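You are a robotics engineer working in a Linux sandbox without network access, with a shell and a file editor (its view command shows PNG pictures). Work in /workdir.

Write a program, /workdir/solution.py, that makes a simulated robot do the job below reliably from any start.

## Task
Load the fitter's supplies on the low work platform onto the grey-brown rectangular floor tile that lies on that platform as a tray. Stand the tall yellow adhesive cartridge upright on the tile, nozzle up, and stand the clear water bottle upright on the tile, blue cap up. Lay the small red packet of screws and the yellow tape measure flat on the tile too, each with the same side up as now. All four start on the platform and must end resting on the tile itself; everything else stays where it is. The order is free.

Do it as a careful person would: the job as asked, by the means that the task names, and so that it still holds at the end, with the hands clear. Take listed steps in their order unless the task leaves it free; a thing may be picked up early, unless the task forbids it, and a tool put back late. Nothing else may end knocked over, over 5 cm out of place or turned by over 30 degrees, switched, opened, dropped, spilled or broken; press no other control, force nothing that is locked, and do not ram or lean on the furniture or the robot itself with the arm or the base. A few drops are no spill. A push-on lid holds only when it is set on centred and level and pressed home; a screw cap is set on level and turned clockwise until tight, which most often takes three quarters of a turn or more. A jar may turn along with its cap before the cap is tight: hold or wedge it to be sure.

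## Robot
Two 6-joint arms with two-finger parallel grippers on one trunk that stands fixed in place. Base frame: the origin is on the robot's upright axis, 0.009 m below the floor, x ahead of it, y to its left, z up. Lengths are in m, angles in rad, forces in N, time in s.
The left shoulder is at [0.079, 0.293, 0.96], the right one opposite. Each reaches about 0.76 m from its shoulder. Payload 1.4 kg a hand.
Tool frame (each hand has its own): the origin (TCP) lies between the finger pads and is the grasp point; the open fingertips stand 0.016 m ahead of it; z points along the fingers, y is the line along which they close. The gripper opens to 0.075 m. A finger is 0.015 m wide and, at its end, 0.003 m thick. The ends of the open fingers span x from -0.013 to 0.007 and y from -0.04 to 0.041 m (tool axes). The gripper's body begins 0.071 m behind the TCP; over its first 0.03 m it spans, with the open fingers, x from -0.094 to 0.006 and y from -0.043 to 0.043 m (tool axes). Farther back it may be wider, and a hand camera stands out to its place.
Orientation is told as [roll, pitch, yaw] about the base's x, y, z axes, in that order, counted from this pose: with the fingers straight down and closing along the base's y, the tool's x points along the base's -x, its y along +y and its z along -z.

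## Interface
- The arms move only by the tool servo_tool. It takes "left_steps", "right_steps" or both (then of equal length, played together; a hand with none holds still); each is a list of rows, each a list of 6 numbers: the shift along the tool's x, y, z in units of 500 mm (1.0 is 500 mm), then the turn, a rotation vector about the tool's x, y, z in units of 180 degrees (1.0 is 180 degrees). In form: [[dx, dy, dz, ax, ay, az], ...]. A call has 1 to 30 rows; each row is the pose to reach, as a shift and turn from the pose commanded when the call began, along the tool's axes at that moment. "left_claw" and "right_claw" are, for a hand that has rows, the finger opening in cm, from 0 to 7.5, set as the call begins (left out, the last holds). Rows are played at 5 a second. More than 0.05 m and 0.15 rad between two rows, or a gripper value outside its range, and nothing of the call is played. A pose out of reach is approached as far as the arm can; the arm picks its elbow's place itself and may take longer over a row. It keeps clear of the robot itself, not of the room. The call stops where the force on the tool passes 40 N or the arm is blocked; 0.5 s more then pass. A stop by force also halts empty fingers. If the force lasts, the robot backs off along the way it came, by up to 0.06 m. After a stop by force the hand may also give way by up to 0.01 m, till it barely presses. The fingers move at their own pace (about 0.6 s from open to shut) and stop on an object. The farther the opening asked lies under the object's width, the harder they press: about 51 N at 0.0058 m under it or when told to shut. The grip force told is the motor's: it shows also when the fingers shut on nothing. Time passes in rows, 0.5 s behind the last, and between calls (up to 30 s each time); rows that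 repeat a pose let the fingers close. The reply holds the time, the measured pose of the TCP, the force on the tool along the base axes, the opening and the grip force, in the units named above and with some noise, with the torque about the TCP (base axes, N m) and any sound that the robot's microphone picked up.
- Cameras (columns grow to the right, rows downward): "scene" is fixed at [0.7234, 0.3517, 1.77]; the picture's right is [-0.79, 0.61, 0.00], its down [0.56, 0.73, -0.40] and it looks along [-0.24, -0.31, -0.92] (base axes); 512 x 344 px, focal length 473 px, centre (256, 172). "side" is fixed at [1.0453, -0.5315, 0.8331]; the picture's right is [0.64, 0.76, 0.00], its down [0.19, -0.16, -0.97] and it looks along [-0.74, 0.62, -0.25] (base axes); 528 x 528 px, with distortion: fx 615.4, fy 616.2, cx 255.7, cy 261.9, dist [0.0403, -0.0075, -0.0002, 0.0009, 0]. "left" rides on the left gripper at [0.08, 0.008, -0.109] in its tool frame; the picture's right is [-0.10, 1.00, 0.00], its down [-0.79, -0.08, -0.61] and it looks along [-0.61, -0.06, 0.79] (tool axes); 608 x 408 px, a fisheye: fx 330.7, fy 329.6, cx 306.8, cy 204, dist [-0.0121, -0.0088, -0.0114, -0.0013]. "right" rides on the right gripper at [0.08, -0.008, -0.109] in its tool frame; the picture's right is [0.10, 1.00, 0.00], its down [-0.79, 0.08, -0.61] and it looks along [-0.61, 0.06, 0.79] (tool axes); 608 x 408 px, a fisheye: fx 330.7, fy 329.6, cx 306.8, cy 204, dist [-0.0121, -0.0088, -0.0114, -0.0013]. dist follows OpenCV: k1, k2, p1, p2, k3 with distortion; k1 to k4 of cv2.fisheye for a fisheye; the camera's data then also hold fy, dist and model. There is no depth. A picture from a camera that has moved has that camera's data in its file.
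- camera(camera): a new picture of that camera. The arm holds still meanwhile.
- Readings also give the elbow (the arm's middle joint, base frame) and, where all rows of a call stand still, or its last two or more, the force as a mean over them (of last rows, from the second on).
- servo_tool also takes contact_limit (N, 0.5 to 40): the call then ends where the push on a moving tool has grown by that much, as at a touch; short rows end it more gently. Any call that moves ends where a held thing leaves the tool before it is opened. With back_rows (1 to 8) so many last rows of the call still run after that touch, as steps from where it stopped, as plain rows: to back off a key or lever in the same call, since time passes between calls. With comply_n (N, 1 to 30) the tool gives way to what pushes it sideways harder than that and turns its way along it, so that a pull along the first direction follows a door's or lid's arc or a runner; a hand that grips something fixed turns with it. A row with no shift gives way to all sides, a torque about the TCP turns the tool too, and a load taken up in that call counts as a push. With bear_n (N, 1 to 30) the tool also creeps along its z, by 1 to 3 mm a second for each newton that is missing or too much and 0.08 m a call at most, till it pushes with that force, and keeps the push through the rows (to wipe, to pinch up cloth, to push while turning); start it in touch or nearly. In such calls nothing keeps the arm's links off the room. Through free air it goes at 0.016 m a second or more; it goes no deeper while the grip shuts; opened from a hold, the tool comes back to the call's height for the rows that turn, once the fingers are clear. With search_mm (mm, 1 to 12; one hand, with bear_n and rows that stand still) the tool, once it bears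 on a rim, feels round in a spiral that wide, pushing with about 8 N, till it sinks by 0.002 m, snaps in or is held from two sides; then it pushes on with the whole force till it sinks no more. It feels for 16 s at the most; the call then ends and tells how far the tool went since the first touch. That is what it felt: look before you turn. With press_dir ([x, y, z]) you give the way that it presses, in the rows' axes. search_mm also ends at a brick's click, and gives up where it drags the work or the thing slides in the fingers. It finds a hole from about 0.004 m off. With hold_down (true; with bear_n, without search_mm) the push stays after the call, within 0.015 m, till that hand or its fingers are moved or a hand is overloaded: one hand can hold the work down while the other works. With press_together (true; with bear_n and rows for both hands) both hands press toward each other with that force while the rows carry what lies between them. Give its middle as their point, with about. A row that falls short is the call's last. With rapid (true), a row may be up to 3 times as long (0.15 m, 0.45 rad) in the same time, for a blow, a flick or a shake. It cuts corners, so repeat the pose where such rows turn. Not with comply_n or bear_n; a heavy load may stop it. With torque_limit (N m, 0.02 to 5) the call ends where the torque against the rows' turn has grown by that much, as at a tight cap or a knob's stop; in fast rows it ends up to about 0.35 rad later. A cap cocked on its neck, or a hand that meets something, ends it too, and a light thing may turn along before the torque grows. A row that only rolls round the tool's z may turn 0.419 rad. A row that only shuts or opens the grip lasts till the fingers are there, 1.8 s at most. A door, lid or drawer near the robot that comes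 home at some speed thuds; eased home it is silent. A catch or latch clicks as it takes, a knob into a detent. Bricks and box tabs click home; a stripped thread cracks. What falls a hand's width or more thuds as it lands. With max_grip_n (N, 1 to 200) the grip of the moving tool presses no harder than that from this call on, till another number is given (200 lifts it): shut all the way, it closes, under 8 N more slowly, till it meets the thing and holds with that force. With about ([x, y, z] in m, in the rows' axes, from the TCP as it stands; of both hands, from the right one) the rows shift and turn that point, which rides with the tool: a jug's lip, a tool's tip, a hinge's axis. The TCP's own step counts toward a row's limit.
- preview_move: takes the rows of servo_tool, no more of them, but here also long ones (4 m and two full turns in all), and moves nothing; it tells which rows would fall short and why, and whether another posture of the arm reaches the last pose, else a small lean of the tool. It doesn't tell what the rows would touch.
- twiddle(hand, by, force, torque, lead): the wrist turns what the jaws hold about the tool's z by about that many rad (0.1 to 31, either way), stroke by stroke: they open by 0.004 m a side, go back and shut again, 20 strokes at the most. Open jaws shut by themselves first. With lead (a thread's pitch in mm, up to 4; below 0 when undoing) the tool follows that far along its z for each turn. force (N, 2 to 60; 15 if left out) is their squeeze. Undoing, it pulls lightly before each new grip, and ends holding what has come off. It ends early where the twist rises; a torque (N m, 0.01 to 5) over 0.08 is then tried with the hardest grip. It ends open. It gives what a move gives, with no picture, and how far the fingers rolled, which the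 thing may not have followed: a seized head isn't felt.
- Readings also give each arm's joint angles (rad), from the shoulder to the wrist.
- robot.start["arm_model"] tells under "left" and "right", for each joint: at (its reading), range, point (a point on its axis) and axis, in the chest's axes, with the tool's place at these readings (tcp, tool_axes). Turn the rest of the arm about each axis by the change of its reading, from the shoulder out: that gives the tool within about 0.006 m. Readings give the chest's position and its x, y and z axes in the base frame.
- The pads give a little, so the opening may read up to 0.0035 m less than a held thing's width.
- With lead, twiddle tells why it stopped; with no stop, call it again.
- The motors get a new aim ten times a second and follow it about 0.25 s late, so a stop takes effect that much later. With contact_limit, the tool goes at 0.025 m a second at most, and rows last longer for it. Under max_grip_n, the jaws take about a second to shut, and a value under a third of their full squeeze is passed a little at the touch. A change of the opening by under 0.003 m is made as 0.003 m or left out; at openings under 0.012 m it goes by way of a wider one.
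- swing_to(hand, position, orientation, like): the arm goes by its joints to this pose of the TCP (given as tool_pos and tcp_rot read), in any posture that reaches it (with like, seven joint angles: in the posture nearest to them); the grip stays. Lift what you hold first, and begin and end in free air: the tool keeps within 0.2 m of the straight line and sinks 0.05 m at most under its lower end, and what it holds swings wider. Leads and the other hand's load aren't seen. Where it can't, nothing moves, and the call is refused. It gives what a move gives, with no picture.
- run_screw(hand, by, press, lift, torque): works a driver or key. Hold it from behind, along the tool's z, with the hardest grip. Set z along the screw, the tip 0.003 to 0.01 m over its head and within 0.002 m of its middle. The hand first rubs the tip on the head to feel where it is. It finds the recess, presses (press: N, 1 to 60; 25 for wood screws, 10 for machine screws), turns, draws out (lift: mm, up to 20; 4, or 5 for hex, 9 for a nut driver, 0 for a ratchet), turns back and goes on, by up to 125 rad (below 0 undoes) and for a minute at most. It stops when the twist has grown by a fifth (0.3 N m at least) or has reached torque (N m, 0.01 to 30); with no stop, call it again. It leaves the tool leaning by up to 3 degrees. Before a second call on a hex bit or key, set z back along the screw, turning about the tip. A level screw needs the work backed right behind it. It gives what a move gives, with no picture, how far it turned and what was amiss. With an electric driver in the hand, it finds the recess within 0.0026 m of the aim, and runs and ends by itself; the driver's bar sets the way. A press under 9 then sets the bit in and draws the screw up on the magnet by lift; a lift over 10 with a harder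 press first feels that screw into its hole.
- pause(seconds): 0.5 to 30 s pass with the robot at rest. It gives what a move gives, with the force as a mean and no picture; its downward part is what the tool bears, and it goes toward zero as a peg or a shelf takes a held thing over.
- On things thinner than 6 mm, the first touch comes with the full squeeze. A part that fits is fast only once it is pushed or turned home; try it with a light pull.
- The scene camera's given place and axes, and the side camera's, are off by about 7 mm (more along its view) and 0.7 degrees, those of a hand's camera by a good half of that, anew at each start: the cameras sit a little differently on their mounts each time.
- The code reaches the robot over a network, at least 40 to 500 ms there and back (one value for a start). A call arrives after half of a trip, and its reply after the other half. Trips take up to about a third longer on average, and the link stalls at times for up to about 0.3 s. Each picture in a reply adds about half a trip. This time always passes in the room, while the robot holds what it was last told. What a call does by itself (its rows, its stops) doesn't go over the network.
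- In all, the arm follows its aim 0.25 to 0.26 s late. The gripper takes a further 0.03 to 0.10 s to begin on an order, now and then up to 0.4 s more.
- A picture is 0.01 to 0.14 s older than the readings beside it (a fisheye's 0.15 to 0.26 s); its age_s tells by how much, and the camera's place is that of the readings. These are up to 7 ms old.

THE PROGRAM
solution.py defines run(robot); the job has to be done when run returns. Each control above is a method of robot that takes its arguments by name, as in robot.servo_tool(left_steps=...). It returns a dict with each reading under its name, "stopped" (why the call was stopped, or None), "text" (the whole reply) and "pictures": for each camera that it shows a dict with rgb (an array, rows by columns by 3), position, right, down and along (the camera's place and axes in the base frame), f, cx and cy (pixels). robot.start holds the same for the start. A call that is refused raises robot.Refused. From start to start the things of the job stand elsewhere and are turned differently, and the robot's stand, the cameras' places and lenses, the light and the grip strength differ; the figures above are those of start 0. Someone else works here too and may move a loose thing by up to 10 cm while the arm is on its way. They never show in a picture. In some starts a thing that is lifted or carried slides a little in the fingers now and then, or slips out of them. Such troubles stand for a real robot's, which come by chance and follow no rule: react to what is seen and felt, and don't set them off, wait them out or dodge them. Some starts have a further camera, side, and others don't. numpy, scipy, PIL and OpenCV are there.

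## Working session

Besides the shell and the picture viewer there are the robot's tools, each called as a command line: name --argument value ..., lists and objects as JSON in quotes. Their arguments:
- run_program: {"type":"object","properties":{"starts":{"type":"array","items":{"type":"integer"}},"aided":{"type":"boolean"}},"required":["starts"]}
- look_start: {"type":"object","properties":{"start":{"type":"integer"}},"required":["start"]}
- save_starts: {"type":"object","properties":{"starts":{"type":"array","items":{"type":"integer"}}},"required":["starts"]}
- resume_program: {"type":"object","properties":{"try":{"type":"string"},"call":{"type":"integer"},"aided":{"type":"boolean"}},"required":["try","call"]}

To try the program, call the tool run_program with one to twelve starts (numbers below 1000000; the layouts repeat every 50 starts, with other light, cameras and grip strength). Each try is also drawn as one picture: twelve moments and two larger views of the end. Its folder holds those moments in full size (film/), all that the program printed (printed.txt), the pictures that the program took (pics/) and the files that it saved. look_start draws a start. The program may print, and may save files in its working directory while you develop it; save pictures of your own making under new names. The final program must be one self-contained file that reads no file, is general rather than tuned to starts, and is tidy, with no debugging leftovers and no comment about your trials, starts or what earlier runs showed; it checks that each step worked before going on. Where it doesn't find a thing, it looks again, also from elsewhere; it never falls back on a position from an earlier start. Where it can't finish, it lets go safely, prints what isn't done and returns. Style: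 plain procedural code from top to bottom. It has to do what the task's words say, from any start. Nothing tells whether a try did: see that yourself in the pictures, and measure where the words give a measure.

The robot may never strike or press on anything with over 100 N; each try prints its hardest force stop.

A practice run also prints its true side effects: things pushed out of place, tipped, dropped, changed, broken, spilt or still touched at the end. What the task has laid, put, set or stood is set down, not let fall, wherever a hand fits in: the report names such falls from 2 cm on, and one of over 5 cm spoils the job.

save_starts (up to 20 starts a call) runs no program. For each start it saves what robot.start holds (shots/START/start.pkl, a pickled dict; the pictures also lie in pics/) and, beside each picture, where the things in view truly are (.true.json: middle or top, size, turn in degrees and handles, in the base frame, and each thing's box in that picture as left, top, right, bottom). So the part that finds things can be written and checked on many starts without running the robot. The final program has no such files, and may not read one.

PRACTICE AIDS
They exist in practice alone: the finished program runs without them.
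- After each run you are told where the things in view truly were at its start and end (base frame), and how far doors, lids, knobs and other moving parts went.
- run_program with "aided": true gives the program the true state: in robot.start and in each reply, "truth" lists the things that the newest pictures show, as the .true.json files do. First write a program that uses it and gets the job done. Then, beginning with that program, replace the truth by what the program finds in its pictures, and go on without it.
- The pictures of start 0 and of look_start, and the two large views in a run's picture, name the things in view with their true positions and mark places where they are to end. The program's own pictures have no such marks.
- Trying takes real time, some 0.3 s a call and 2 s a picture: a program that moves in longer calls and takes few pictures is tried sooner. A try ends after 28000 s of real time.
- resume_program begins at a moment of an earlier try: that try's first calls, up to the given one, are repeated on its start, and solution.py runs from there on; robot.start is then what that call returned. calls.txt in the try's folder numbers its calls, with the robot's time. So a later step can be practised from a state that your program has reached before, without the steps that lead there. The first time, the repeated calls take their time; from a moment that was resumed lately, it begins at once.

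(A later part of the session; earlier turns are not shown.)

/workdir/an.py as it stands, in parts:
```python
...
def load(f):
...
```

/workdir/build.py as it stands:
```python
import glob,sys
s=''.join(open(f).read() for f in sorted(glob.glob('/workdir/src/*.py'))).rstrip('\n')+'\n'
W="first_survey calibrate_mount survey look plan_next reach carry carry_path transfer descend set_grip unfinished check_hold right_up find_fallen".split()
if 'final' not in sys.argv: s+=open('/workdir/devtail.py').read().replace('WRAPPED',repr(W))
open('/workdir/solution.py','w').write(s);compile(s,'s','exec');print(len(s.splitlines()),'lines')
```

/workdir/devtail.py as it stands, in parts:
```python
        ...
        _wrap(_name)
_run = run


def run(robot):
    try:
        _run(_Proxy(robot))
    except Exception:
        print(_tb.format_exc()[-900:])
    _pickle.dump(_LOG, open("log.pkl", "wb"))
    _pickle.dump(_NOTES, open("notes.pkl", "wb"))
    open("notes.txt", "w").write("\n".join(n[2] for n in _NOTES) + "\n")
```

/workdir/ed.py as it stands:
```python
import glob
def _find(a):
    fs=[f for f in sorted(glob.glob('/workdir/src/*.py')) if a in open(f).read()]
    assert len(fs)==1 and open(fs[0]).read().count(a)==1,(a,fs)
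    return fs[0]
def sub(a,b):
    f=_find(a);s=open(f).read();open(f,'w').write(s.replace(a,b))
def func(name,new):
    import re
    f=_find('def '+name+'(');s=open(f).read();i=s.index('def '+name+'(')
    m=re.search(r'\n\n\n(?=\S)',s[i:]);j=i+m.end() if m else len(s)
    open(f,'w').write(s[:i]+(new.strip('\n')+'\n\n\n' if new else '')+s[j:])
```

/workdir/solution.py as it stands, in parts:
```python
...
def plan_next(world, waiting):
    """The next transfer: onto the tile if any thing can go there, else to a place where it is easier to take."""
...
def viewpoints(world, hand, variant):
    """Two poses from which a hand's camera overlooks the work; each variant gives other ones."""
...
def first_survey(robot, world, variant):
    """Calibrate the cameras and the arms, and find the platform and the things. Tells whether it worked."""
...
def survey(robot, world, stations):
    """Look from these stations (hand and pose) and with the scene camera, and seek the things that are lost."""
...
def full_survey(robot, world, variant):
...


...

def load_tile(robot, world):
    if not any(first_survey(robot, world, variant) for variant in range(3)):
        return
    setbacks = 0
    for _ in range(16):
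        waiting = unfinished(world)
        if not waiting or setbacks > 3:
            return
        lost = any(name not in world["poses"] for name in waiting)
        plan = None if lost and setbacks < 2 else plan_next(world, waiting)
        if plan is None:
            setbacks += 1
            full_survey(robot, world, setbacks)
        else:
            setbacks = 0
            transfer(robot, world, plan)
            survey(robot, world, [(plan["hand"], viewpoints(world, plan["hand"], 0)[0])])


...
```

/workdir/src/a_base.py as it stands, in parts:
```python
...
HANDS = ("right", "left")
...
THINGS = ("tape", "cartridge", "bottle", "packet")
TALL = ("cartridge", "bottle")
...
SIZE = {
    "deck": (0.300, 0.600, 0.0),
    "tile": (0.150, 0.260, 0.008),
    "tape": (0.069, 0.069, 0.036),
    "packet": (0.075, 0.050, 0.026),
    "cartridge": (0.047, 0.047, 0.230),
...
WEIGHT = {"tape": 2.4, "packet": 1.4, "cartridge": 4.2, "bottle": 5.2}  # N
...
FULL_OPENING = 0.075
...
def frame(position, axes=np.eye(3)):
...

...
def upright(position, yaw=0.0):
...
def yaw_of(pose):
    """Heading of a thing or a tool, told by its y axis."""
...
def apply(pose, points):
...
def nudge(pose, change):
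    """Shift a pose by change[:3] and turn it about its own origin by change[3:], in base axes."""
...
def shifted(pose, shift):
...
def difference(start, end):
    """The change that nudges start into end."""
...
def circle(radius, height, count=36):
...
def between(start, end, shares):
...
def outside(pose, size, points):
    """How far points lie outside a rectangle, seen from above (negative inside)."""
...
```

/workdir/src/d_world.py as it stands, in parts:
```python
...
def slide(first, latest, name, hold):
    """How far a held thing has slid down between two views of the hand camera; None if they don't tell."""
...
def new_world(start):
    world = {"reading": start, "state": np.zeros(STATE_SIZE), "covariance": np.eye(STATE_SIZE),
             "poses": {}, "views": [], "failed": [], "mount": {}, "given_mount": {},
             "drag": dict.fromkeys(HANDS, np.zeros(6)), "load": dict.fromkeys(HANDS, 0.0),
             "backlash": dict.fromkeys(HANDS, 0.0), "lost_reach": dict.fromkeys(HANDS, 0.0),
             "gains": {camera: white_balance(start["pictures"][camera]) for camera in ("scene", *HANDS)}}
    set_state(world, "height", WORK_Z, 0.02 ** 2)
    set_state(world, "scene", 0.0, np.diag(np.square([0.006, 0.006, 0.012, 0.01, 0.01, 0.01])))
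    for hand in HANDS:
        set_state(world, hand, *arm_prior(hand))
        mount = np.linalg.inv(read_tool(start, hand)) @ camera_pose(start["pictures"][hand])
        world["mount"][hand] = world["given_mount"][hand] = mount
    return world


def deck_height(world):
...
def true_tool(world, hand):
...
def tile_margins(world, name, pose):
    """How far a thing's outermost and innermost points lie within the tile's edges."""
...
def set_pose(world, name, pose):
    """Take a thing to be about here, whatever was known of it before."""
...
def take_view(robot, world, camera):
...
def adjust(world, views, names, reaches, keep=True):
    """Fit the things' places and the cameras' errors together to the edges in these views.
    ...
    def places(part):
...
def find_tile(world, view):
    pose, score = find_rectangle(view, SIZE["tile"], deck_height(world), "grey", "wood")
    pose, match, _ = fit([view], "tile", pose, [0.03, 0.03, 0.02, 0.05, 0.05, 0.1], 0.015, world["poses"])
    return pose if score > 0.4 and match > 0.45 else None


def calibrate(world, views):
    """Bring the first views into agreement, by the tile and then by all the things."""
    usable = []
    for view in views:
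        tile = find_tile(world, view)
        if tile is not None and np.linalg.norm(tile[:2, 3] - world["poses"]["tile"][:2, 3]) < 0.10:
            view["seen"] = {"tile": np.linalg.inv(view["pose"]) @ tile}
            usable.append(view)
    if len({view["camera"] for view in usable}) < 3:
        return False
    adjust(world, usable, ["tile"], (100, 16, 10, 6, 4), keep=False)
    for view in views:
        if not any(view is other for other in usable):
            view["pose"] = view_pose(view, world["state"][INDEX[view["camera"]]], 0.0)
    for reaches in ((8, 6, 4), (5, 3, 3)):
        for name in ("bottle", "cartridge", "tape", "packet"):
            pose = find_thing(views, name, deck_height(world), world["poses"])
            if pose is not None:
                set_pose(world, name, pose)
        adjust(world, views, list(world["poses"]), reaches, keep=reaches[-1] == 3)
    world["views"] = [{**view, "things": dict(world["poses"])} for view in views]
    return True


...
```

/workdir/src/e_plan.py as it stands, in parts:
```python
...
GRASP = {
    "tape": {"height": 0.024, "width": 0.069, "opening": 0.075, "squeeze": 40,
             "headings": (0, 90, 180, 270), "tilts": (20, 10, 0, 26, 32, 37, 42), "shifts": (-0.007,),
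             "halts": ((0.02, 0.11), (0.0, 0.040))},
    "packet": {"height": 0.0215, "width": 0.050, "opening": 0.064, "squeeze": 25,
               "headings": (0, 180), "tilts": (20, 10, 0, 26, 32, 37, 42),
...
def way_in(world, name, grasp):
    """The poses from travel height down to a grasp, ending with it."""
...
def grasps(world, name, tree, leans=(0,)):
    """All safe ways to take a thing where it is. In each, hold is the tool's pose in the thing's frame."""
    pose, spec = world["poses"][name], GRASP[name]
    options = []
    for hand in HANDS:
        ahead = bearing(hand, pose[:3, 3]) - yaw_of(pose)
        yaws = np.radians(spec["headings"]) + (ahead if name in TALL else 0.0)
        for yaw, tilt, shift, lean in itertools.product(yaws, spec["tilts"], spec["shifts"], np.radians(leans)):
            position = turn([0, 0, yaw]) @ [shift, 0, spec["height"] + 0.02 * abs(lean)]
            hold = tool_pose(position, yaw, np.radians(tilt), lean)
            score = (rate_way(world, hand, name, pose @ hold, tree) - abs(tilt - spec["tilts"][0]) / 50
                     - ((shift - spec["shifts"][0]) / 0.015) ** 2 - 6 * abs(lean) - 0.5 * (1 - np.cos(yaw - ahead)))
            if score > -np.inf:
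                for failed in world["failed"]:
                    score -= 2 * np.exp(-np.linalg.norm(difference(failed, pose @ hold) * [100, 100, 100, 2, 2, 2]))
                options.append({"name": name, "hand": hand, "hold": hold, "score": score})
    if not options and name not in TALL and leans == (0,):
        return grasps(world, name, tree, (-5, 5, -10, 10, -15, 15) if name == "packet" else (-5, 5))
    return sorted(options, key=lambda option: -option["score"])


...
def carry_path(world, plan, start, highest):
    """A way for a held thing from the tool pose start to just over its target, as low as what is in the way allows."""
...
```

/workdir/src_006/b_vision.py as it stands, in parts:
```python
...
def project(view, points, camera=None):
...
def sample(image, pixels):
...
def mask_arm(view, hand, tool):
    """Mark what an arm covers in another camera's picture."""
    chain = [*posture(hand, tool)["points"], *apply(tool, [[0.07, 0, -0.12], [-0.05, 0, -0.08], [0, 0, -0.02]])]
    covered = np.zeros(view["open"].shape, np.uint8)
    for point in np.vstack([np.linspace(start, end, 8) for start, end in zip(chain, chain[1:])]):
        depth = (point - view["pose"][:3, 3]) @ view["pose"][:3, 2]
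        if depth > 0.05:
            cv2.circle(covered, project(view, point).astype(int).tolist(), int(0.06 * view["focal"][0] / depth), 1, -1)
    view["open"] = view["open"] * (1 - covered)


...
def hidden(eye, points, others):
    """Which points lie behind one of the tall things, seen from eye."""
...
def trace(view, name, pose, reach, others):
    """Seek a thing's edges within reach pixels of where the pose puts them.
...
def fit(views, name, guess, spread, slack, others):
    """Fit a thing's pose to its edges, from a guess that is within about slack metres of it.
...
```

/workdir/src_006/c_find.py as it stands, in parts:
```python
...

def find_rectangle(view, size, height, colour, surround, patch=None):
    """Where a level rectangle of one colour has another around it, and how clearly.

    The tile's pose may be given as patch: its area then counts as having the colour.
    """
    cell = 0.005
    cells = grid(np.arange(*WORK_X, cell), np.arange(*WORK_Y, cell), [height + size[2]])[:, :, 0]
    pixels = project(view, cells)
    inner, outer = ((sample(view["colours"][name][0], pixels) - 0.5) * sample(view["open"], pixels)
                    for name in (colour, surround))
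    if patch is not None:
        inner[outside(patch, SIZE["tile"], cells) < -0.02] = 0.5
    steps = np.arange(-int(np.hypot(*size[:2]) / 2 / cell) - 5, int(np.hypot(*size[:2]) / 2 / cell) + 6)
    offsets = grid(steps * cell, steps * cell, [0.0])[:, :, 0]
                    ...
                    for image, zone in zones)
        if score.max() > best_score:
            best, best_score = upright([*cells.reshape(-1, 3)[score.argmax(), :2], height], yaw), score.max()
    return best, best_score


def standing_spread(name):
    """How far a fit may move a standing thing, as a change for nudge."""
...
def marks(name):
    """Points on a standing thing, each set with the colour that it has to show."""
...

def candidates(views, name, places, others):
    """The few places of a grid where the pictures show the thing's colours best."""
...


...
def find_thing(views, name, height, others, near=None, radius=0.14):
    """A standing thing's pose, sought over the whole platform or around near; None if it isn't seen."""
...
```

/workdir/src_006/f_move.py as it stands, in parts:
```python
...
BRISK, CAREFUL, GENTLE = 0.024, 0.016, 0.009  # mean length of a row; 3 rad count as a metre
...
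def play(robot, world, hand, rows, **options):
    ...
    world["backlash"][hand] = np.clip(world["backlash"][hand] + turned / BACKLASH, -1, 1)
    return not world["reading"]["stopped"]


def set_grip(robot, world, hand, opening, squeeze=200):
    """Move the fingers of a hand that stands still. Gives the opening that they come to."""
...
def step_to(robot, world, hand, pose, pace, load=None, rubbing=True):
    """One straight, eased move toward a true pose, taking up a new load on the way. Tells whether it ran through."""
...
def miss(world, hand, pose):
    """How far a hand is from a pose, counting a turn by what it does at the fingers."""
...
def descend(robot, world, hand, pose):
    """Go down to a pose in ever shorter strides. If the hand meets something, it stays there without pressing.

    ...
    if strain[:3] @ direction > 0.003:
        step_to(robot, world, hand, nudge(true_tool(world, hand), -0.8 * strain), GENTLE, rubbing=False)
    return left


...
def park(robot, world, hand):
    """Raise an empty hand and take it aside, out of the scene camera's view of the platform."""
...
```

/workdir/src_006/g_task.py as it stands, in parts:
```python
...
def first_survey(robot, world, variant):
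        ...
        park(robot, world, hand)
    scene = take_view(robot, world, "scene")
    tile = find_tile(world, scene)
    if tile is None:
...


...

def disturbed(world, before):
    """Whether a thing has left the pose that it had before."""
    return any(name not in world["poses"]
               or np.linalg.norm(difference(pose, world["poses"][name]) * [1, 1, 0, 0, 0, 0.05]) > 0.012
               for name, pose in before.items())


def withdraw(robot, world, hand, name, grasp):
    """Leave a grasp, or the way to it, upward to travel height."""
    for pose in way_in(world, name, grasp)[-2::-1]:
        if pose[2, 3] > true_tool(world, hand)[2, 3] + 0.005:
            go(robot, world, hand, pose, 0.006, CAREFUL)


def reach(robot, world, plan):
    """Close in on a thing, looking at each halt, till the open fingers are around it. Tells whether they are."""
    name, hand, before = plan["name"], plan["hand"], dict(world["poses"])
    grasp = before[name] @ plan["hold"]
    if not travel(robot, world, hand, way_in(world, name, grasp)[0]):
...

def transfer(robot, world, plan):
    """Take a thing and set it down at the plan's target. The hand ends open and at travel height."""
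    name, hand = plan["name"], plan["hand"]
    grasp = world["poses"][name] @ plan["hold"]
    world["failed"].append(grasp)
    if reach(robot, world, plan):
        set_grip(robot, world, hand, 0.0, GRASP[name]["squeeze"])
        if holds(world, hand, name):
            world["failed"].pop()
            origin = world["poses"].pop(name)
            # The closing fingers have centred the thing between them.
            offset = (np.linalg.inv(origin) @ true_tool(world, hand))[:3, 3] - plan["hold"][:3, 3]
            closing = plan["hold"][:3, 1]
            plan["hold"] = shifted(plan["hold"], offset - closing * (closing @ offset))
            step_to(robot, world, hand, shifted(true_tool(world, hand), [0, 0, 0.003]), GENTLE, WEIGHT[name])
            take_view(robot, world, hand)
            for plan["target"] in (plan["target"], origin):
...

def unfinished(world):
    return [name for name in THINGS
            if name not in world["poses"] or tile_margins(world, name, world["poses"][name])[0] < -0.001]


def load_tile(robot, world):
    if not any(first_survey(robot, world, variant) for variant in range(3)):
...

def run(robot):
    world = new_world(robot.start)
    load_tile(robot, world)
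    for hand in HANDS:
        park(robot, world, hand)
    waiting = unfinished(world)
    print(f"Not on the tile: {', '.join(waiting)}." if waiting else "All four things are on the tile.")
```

View /workdir/v/p.png

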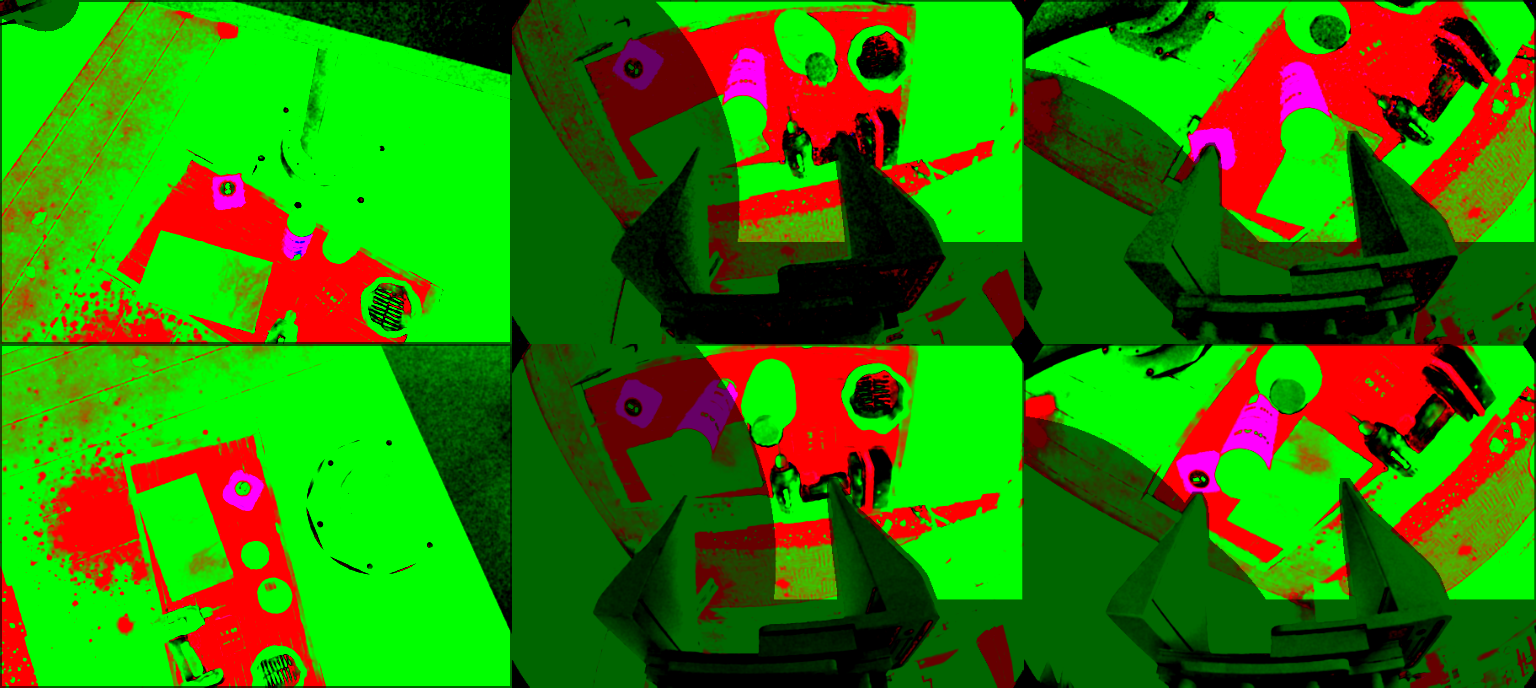

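```bash
cd /workdir && cat > e2.py <<'EOF'
from ed import *
sub('''        depth = (point - view["pose"][:3, 3]) @ view["pose"][:3, 2]
        if depth > 0.05:
            cv2.circle(covered, project(view, point).astype(int).tolist(), int(0.06 * view["focal"][0] / depth), 1, -1)
''','''        ray = point - view["pose"][:3, 3]
        if ray @ view["pose"][:3, 2] > 0.2 * np.linalg.norm(ray):
            radius = int(0.065 * view["focal"][0] / np.linalg.norm(ray))
            cv2.circle(covered, project(view, point).astype(int).tolist(), radius, 1, -1)
''')
func('candidates','''
def presence(views, name, places, others):
    """How well, from 0 to 1, the pictures show a thing's colours at one or many places."""
    score = 1.0
    for colour, points in marks(name):
        points = places[..., None, :] + points
        agreed, seen = 0.0, 0.0
        for view in views:
            pixels = project(view, points)
            in_sight = sample(view["open"], pixels) * ~hidden(view["pose"][:3, 3], points, others)
            agreed = agreed + np.mean(in_sight * sample(view["colours"][colour][0], pixels), -1)
            seen = seen + np.mean(in_sight, -1)
        score = score * agreed / (seen + 0.15)
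    return score


def candidates(views, name, places, others):
    """The few free places of a grid where the pictures show the thing's colours best."""
    score = ndimage.gaussian_filter(presence(views, name, places, others), 0.7)
    peaks = (score == ndimage.maximum_filter(score, 9)) & (score > 0.2)
    for other in set(others) & set(THINGS):
        peaks &= np.linalg.norm(places - others[other][:3, 3], axis=-1) > 0.4 * (SIZE[name][1] + SIZE[other][1])
    return places[peaks][np.argsort(-score[peaks])[:3]]
''')
func('update','''
def displacement(name, before, after):
    """The shift and the turn between two poses of a thing, less what its symmetry hides."""
    change = difference(before, after)
    period = np.pi / 2 if name == "tape" else np.pi
    return change[:3], 0.0 if name in TALL else (change[5] + period / 2) % period - period / 2


def looks_moved(view, name, expected, pose):
    """Whether a pose found in one view is farther from the expected one than that view's errors explain."""
    shift, twist = displacement(name, expected, pose)
    sight = apply(expected, [0, 0, SIZE[name][2]]) - view["pose"][:3, 3]
    across = np.linalg.norm(np.cross(shift, sight)) / np.linalg.norm(sight)
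    return max(across, 0.3 * np.linalg.norm(shift), 0.8 * SIZE[name][0] * abs(twist)) > 0.008


def share_in_sight(view, name, pose, others):
    """How much of a thing's outline a view can show; none if it meets the coloured face at too flat an angle."""
    sight = view["pose"][:3, 3] - apply(pose, [0, 0, SIZE[name][2]])
    steepness = sight[2] / np.linalg.norm(sight)
    if (name == "cartridge" and steepness > 0.985) or (name == "packet" and steepness < 0.25):
        return 0.0
    _, in_sight, total = trace(view, name, pose, 3, others)
    return in_sight / total


def track(world, view, name):
    """Where a view shows a known thing, or None. A thing that has moved is followed, one that is gone forgotten."""
    poses, expected = world["poses"], world["poses"][name]
    share = share_in_sight(view, name, expected, poses)
    if share < 0.25:
        return None
    pose, match, _ = fit([view], name, expected, standing_spread(name), 0.009, poses)
    if match > (0.4 if name == "tile" else 0.6) and not looks_moved(view, name, expected, pose):
        return pose
    if name == "tile":
        pose = find_tile(world, view) if view["camera"] == "scene" else None
    else:
        pose = find_thing([view], name, deck_height(world) + 0.003, poses, near=expected)
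    if pose is None:
        if name != "tile" and share > 0.6 and match < 0.35 and presence([view], name, expected[:3, 3], {}) < 0.1:
            del poses[name]
        return None
    pose = upright(pose[:3, 3], yaw_of(expected) + displacement(name, expected, pose)[1])
    if looks_moved(view, name, expected, pose):
        set_pose(world, name, pose)
    return pose


def update(world, view):
    """Track every known thing in a new view and adjust. Gives the things that it shows, in the camera's frame."""
    found = {}
    for name in ("tile", "bottle", "cartridge", "tape", "packet"):
        pose = track(world, view, name) if name in world["poses"] else None
        if pose is not None:
            found[name] = np.linalg.inv(view["pose"]) @ pose
    if found:
        view["seen"] = dict(found)
        adjust(world, [view], list(found), (16, 5, 3))
    return found
''')
sub('''def find_rectangle(view, size, height, colour, surround, patch=None):
    """Where a level rectangle of one colour has another around it, and how clearly.

    The tile's pose may be given as patch: its area then counts as having the colour.
    """''','''def find_rectangle(view, size, height, colour, surround, patch=None, near=None):
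    """Where a level rectangle of one colour has another around it, and how clearly.

    The tile's pose may be given as patch: its area then counts as having the colour. With near, only
    places around that pose count.
    """''')
sub('''        if score.max() > best_score:
            best, best_score = upright([*cells''','''        if near is not None:
            score[np.linalg.norm(cells - near[:3, 3], axis=-1) > 0.13] = -1
        if score.max() > best_score:
            best, best_score = upright([*cells''')
sub('''deck_height(world), "grey", "wood")
''','''deck_height(world), "grey", "wood", near=world["poses"].get("tile"))
''')
sub('''        if tile is not None and np.linalg.norm(tile[:2, 3] - world["poses"]["tile"][:2, 3]) < 0.10:''','''        if tile is not None:''')
sub('''    scene = take_view(robot, world, "scene")
    tile = find_tile''','''    world["poses"].clear()
    scene = take_view(robot, world, "scene")
    tile = find_tile''')
# moving
sub('''    return not world["reading"]["stopped"]
''','''    if world["reading"]["stopped"]:  # the command has fallen back to the measured pose
        world["drag"][hand], world["load"][hand] = np.zeros(6), 0.0
    return not world["reading"]["stopped"]
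''')
func('go','''
def ease_off(robot, world, hand, strain):
    """Take back what a blocked hand was told to go but didn't, so that it no longer presses."""
    step_to(robot, world, hand, nudge(true_tool(world, hand), -0.8 * strain), GENTLE, rubbing=False)


def grips(world, hand):
    """Whether the fingers are shut on something."""
    return world["reading"][f"{hand}_grasp_force"] > 5 and world["reading"][f"{hand}_grip_width"] > 0.006


def check_hold(robot, world, plan):
    """Look how far a held thing has slid in the fingers and correct the plan's hold. False if it has left them."""
    name, hand = plan["name"], plan["hand"]
    if abs(world["reading"][f"{hand}_grip_width"] - GRASP[name]["width"]) > 0.009:
        return False
    drop = slide(plan["first_view"], take_view(robot, world, hand), name, plan["first_hold"])
    if drop is not None:
        plan["hold"] = shifted(plan["first_hold"], [0, 0, drop])
    return True


def go(robot, world, hand, pose, tolerance=0.015, pace=BRISK, plan=None):
    """Bring a hand to a true pose, making up for the joints' friction. False if something holds it back.

    With the plan of a held thing, the pose is that of the thing, which is watched after every move.
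    """
    def goal():
        return pose if plan is None else pose @ plan["hold"]

    strain, stalls = np.zeros(6), 0
    for _ in range(7):
        aim, before = goal(), miss(world, hand, goal())
        if before < tolerance:
            return True
        if not step_to(robot, world, hand, aim, pace) or (plan is not None and not check_hold(robot, world, plan)):
            return False
        if miss(world, hand, aim) > max(0.8 * before, 0.010):
            strain, stalls = strain + difference(true_tool(world, hand), aim), stalls + 1
        else:
            strain, stalls = np.zeros(6), 0
        if stalls > 1 or (stalls and np.linalg.norm(world["reading"][f"{hand}_force"]) > 25):
            ease_off(robot, world, hand, strain)
            return False
    return miss(world, hand, goal()) < tolerance + 0.004
''')
sub('''        step_to(robot, world, hand, nudge(true_tool(world, hand), -0.8 * strain), GENTLE, rubbing=False)
    return left''','''        ease_off(robot, world, hand, strain)
    return left''')
func('disturbed','''
def disturbed(world, before):
    """Whether a thing has left the pose that it had before."""
    for name, pose in before.items():
        if name not in world["poses"]:
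            return True
        shift, twist = displacement(name, pose, world["poses"][name])
        if max(np.linalg.norm(shift[:2]), 0.05 * abs(twist)) > 0.012:
            return True
    return False
''')
func('withdraw','''
def withdraw(robot, world, hand, name, grasp):
    """Leave a grasp, or the way to it, upward to travel height; in short strides while the fingers are beside the thing."""
    way = way_in(world, name, grasp)
    for pose in between(grasp, way[2], (0.1, 0.25, 0.4, 0.6, 0.8)):
        if pose[2, 3] > true_tool(world, hand)[2, 3]:
            step_to(robot, world, hand, pose, GENTLE)
    for pose in way[2::-1]:
        if pose[2, 3] > true_tool(world, hand)[2, 3] + 0.005:
            go(robot, world, hand, pose, 0.006, CAREFUL)
''')
func('holds','''
def take(robot, world, plan):
    """Shut the fingers on a thing and take up its weight. Tells whether they hold it as planned."""
    name, hand = plan["name"], plan["hand"]
    if abs(set_grip(robot, world, hand, 0.0, GRASP[name]["squeeze"]) - GRASP[name]["width"]) > 0.006:
        return False
    # The closing fingers have centred the thing between them.
    offset = (np.linalg.inv(world["poses"][name]) @ true_tool(world, hand))[:3, 3] - plan["hold"][:3, 3]
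    closing = plan["hold"][:3, 1]
    plan["hold"] = shifted(plan["hold"], offset - closing * (closing @ offset))
    plan.update(first_hold=plan["hold"], first_view=take_view(robot, world, hand))
    return step_to(robot, world, hand, shifted(true_tool(world, hand), [0, 0, 0.003]), GENTLE, WEIGHT[name])


def held_pose(world, plan):
    return true_tool(world, plan["hand"]) @ np.linalg.inv(plan["hold"])
''')
func('carry','''
def carry(robot, world, plan, place):
    """Lift a held thing, take it over a place and lower it. Tells whether it came down all the way."""
    hand, before = plan["hand"], dict(world["poses"])
    path = carry_path(world, {**plan, "target": place}, true_tool(world, hand), 0.26)
    if path is None:
        return False
    for pose, tolerance in zip([tool @ np.linalg.inv(plan["hold"]) for tool in path], (0.004, 0.008, 0.003)):
        if not go(robot, world, hand, pose, tolerance, GENTLE, plan):
            return False
    track(world, take_view(robot, world, "scene"), "tile")
    if disturbed(world, before) or not check_hold(robot, world, plan):
        return False
    descend(robot, world, hand, shifted(place @ plan["hold"], [0, 0, -0.002]))
    return check_hold(robot, world, plan) and held_pose(world, plan)[2, 3] - place[2, 3] < 0.015


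def second_place(world, target, tile):
    """A target, a little farther from its nearest neighbour. If it lay on the tile, then at this pose, it stays on it."""
    if outside(tile, SIZE["tile"], target[:3, 3]) < 0:
        target = world["poses"]["tile"] @ np.linalg.inv(tile) @ target
    away = min(((target - pose)[:3, 3] * [1, 1, 0] for name, pose in world["poses"].items() if name != "tile"),
               key=np.linalg.norm, default=np.ones(3))
    return shifted(target, 0.008 * away / np.linalg.norm(away)) if np.linalg.norm(away) < 0.10 else target


def let_go(robot, world, hand, opening):
    """Lower what the fingers hold till it bears, and open them."""
    if grips(world, hand):
        descend(robot, world, hand, shifted(true_tool(world, hand), [0, 0, -0.28]))
    release(robot, world, hand, opening)


def release(robot, world, hand, opening):
    """Hand a thing's weight over to what it stands on, and open the fingers."""
    if world["load"][hand]:
        step_to(robot, world, hand, true_tool(world, hand), GENTLE, 0.0)
    set_grip(robot, world, hand, opening)


def deliver(robot, world, plan):
    """Set a held thing down at its target; failing that beside it, back where it was, or at last right below."""
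    name, hand, tile = plan["name"], plan["hand"], world["poses"]["tile"]
    origin = world["poses"].pop(name)
    down = (carry(robot, world, plan, plan["target"])
            or check_hold(robot, world, plan) and carry(robot, world, plan, second_place(world, plan["target"], tile))
            or check_hold(robot, world, plan) and carry(robot, world, plan, origin))
    if down:
        release(robot, world, hand, GRASP[name]["opening"])
        pose = held_pose(world, plan)
        set_pose(world, name, upright(pose[:3, 3]) if name in TALL else pose)
    elif grips(world, hand):
        let_go(robot, world, hand, GRASP[name]["opening"])
    else:  # it has slipped out: the fingers stay shut till they are clear of it
        step_to(robot, world, hand, shifted(true_tool(world, hand), [0, 0, 0.03]), GENTLE, 0.0)
    return down
''')
func('transfer','''
def transfer(robot, world, plan):
    """Take a thing and set it down as planned. The hand ends open and at travel height."""
    name, hand = plan["name"], plan["hand"]
    grasp = world["poses"][name] @ plan["hold"]
    world["tried"].append(grasp)
    if reach(robot, world, plan):
        if take(robot, world, plan):
            deliver(robot, world, plan)
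        else:
            release(robot, world, hand, GRASP[name]["opening"])
        grasp = true_tool(world, hand)
    withdraw(robot, world, hand, name, grasp)
    if world["reading"][f"{hand}_grip_width"] < FULL_OPENING - 0.002:
        set_grip(robot, world, hand, FULL_OPENING)
''')
sub('"failed": []','"tried": []')
sub('''                for failed in world["failed"]:
                    score -= 2 * np.exp(-np.linalg.norm(difference(failed, pose @ hold)''','''                for tried in world["tried"]:
                    score -= np.exp(-np.linalg.norm(difference(tried, pose @ hold)''')
func('unfinished','''
def unfinished(world):
    """The things that aren't known to stand within the tile's edges."""
    return [name for name in THINGS if name not in world["poses"]
            or tile_margins(world, name, world["poses"][name])[0] < (-0.005 if name == "tape" else -0.002)]
''')
func('run','''
def run(robot):
    world = new_world(robot.start)
    try:
        load_tile(robot, world)
    except robot.Refused as refusal:
        print(f"The robot refused a call: {refusal}")
        for hand in HANDS:
            let_go(robot, world, hand, FULL_OPENING)
    for hand in HANDS:
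        park(robot, world, hand)
    waiting = unfinished(world)
    print(f"Not on the tile: {', '.join(waiting)}." if waiting else "All four things are on the tile.")
''')
EOF
python e2.py && sed -i 's/unfinished check_hold/unfinished slide take deliver/' build.py && python build.py && python - <<'EOF'
from an import *
L,N,TS=load('runs/006_start9')
for i in (69,70,74,75,77,78,483,490): print(i,{k:v for k,v in L[i][2].items() if 'gr' in k})
print(L[73][2].keys())
EOF
```

```text
1576 lines
69 {'left_grip_width': 0.0749, 'left_grasp_force': 0.0, 'right_grip_width': 0.0679, 'right_grasp_force': 36.3}
70 {'left_grip_width': 0.0749, 'left_grasp_force': 0.0, 'right_grip_width': 0.0679, 'right_grasp_force': 36.2}
74 {'left_grip_width': 0.0749, 'left_grasp_force': 0.1, 'right_grip_width': 0.0679, 'right_grasp_force': 36.5}
75 {'left_grip_width': 0.0749, 'left_grasp_force': 0.0, 'right_grip_width': 0.0273, 'right_grasp_force': 0.1}
77 {'left_grip_width': 0.0749, 'left_grasp_force': 0.1, 'right_grip_width': 0.0, 'right_grasp_force': 2.2}
78 {'left_grip_width': 0.0749, 'left_grasp_force': 0.2, 'right_grip_width': 0.0745, 'right_grasp_force': 0.1}
483 {'left_grip_width': 0.0484, 'left_grasp_force': 23.8, 'right_grip_width': 0.0749, 'right_grasp_force': 0.0}
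490 {'left_grip_width': 0.0484, 'left_grasp_force': 23.9, 'right_grip_width': 0.0749, 'right_grasp_force': 0.1}
dict_keys(['stopped', 'text', 'taken', 'truth', 'pictures'])
```

```bash
cd /workdir && cat > e3.py <<'EOF'
from ed import *
sub('''    if abs(world["reading"][f"{hand}_grip_width"] - GRASP[name]["width"]) > 0.009:''','''    if not grips(world, hand) or abs(world["reading"][f"{hand}_grip_width"] - GRASP[name]["width"]) > 0.009:''')
sub('''    elif grips(world, hand):
        let_go(''','''    elif set_grip(robot, world, hand, 0.0, GRASP[name]["squeeze"]) > 0.006:
        let_go(''')
func('load_tile','''
def load_tile(robot, world):
    if not any(first_survey(robot, world, variant) for variant in range(3)):
        return
    setbacks, attempts = 0, dict.fromkeys(THINGS, 0)
    while unfinished(world) and setbacks < 4 and sum(attempts.values()) < 24:
        waiting = sorted(unfinished(world), key=lambda name: attempts[name] // 4)
        lost = any(name not in world["poses"] for name in waiting)
        plan = None if lost and setbacks < 2 else plan_next(world, waiting)
        if plan is None:
            setbacks += 1
            full_survey(robot, world, setbacks)
        else:
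            setbacks = 0
            attempts[plan["name"]] += 1
            transfer(robot, world, plan)
            survey(robot, world, [(plan["hand"], viewpoints(world, plan["hand"], 0)[0])])
''')
s=open('devtail.py').read()
s=s.replace('''_run = run
''','''_run = run
_SNAPS, _take_view = {}, take_view


def take_view(robot, world, camera):
    _SNAPS[len(_LOG)] = _pickle.loads(_pickle.dumps({k: v for k, v in world.items() if k not in ("views", "reading", "clutter")}))
    return _take_view(robot, world, camera)
''').replace('''    _pickle.dump(_NOTES''','''    _pickle.dump(_SNAPS, open("snaps.pkl", "wb"))
    _pickle.dump(_NOTES''')
open('devtail.py','w').write(s)
EOF
python e3.py && python build.py && python -m pyflakes solution.py 2>/dev/null; df -h . | tail -1; du -sh runs; cp -r src src_007
```

```text
1582 lines
/dev/vda        252G  6.2G   76G   8% /
1.3G	runs
```

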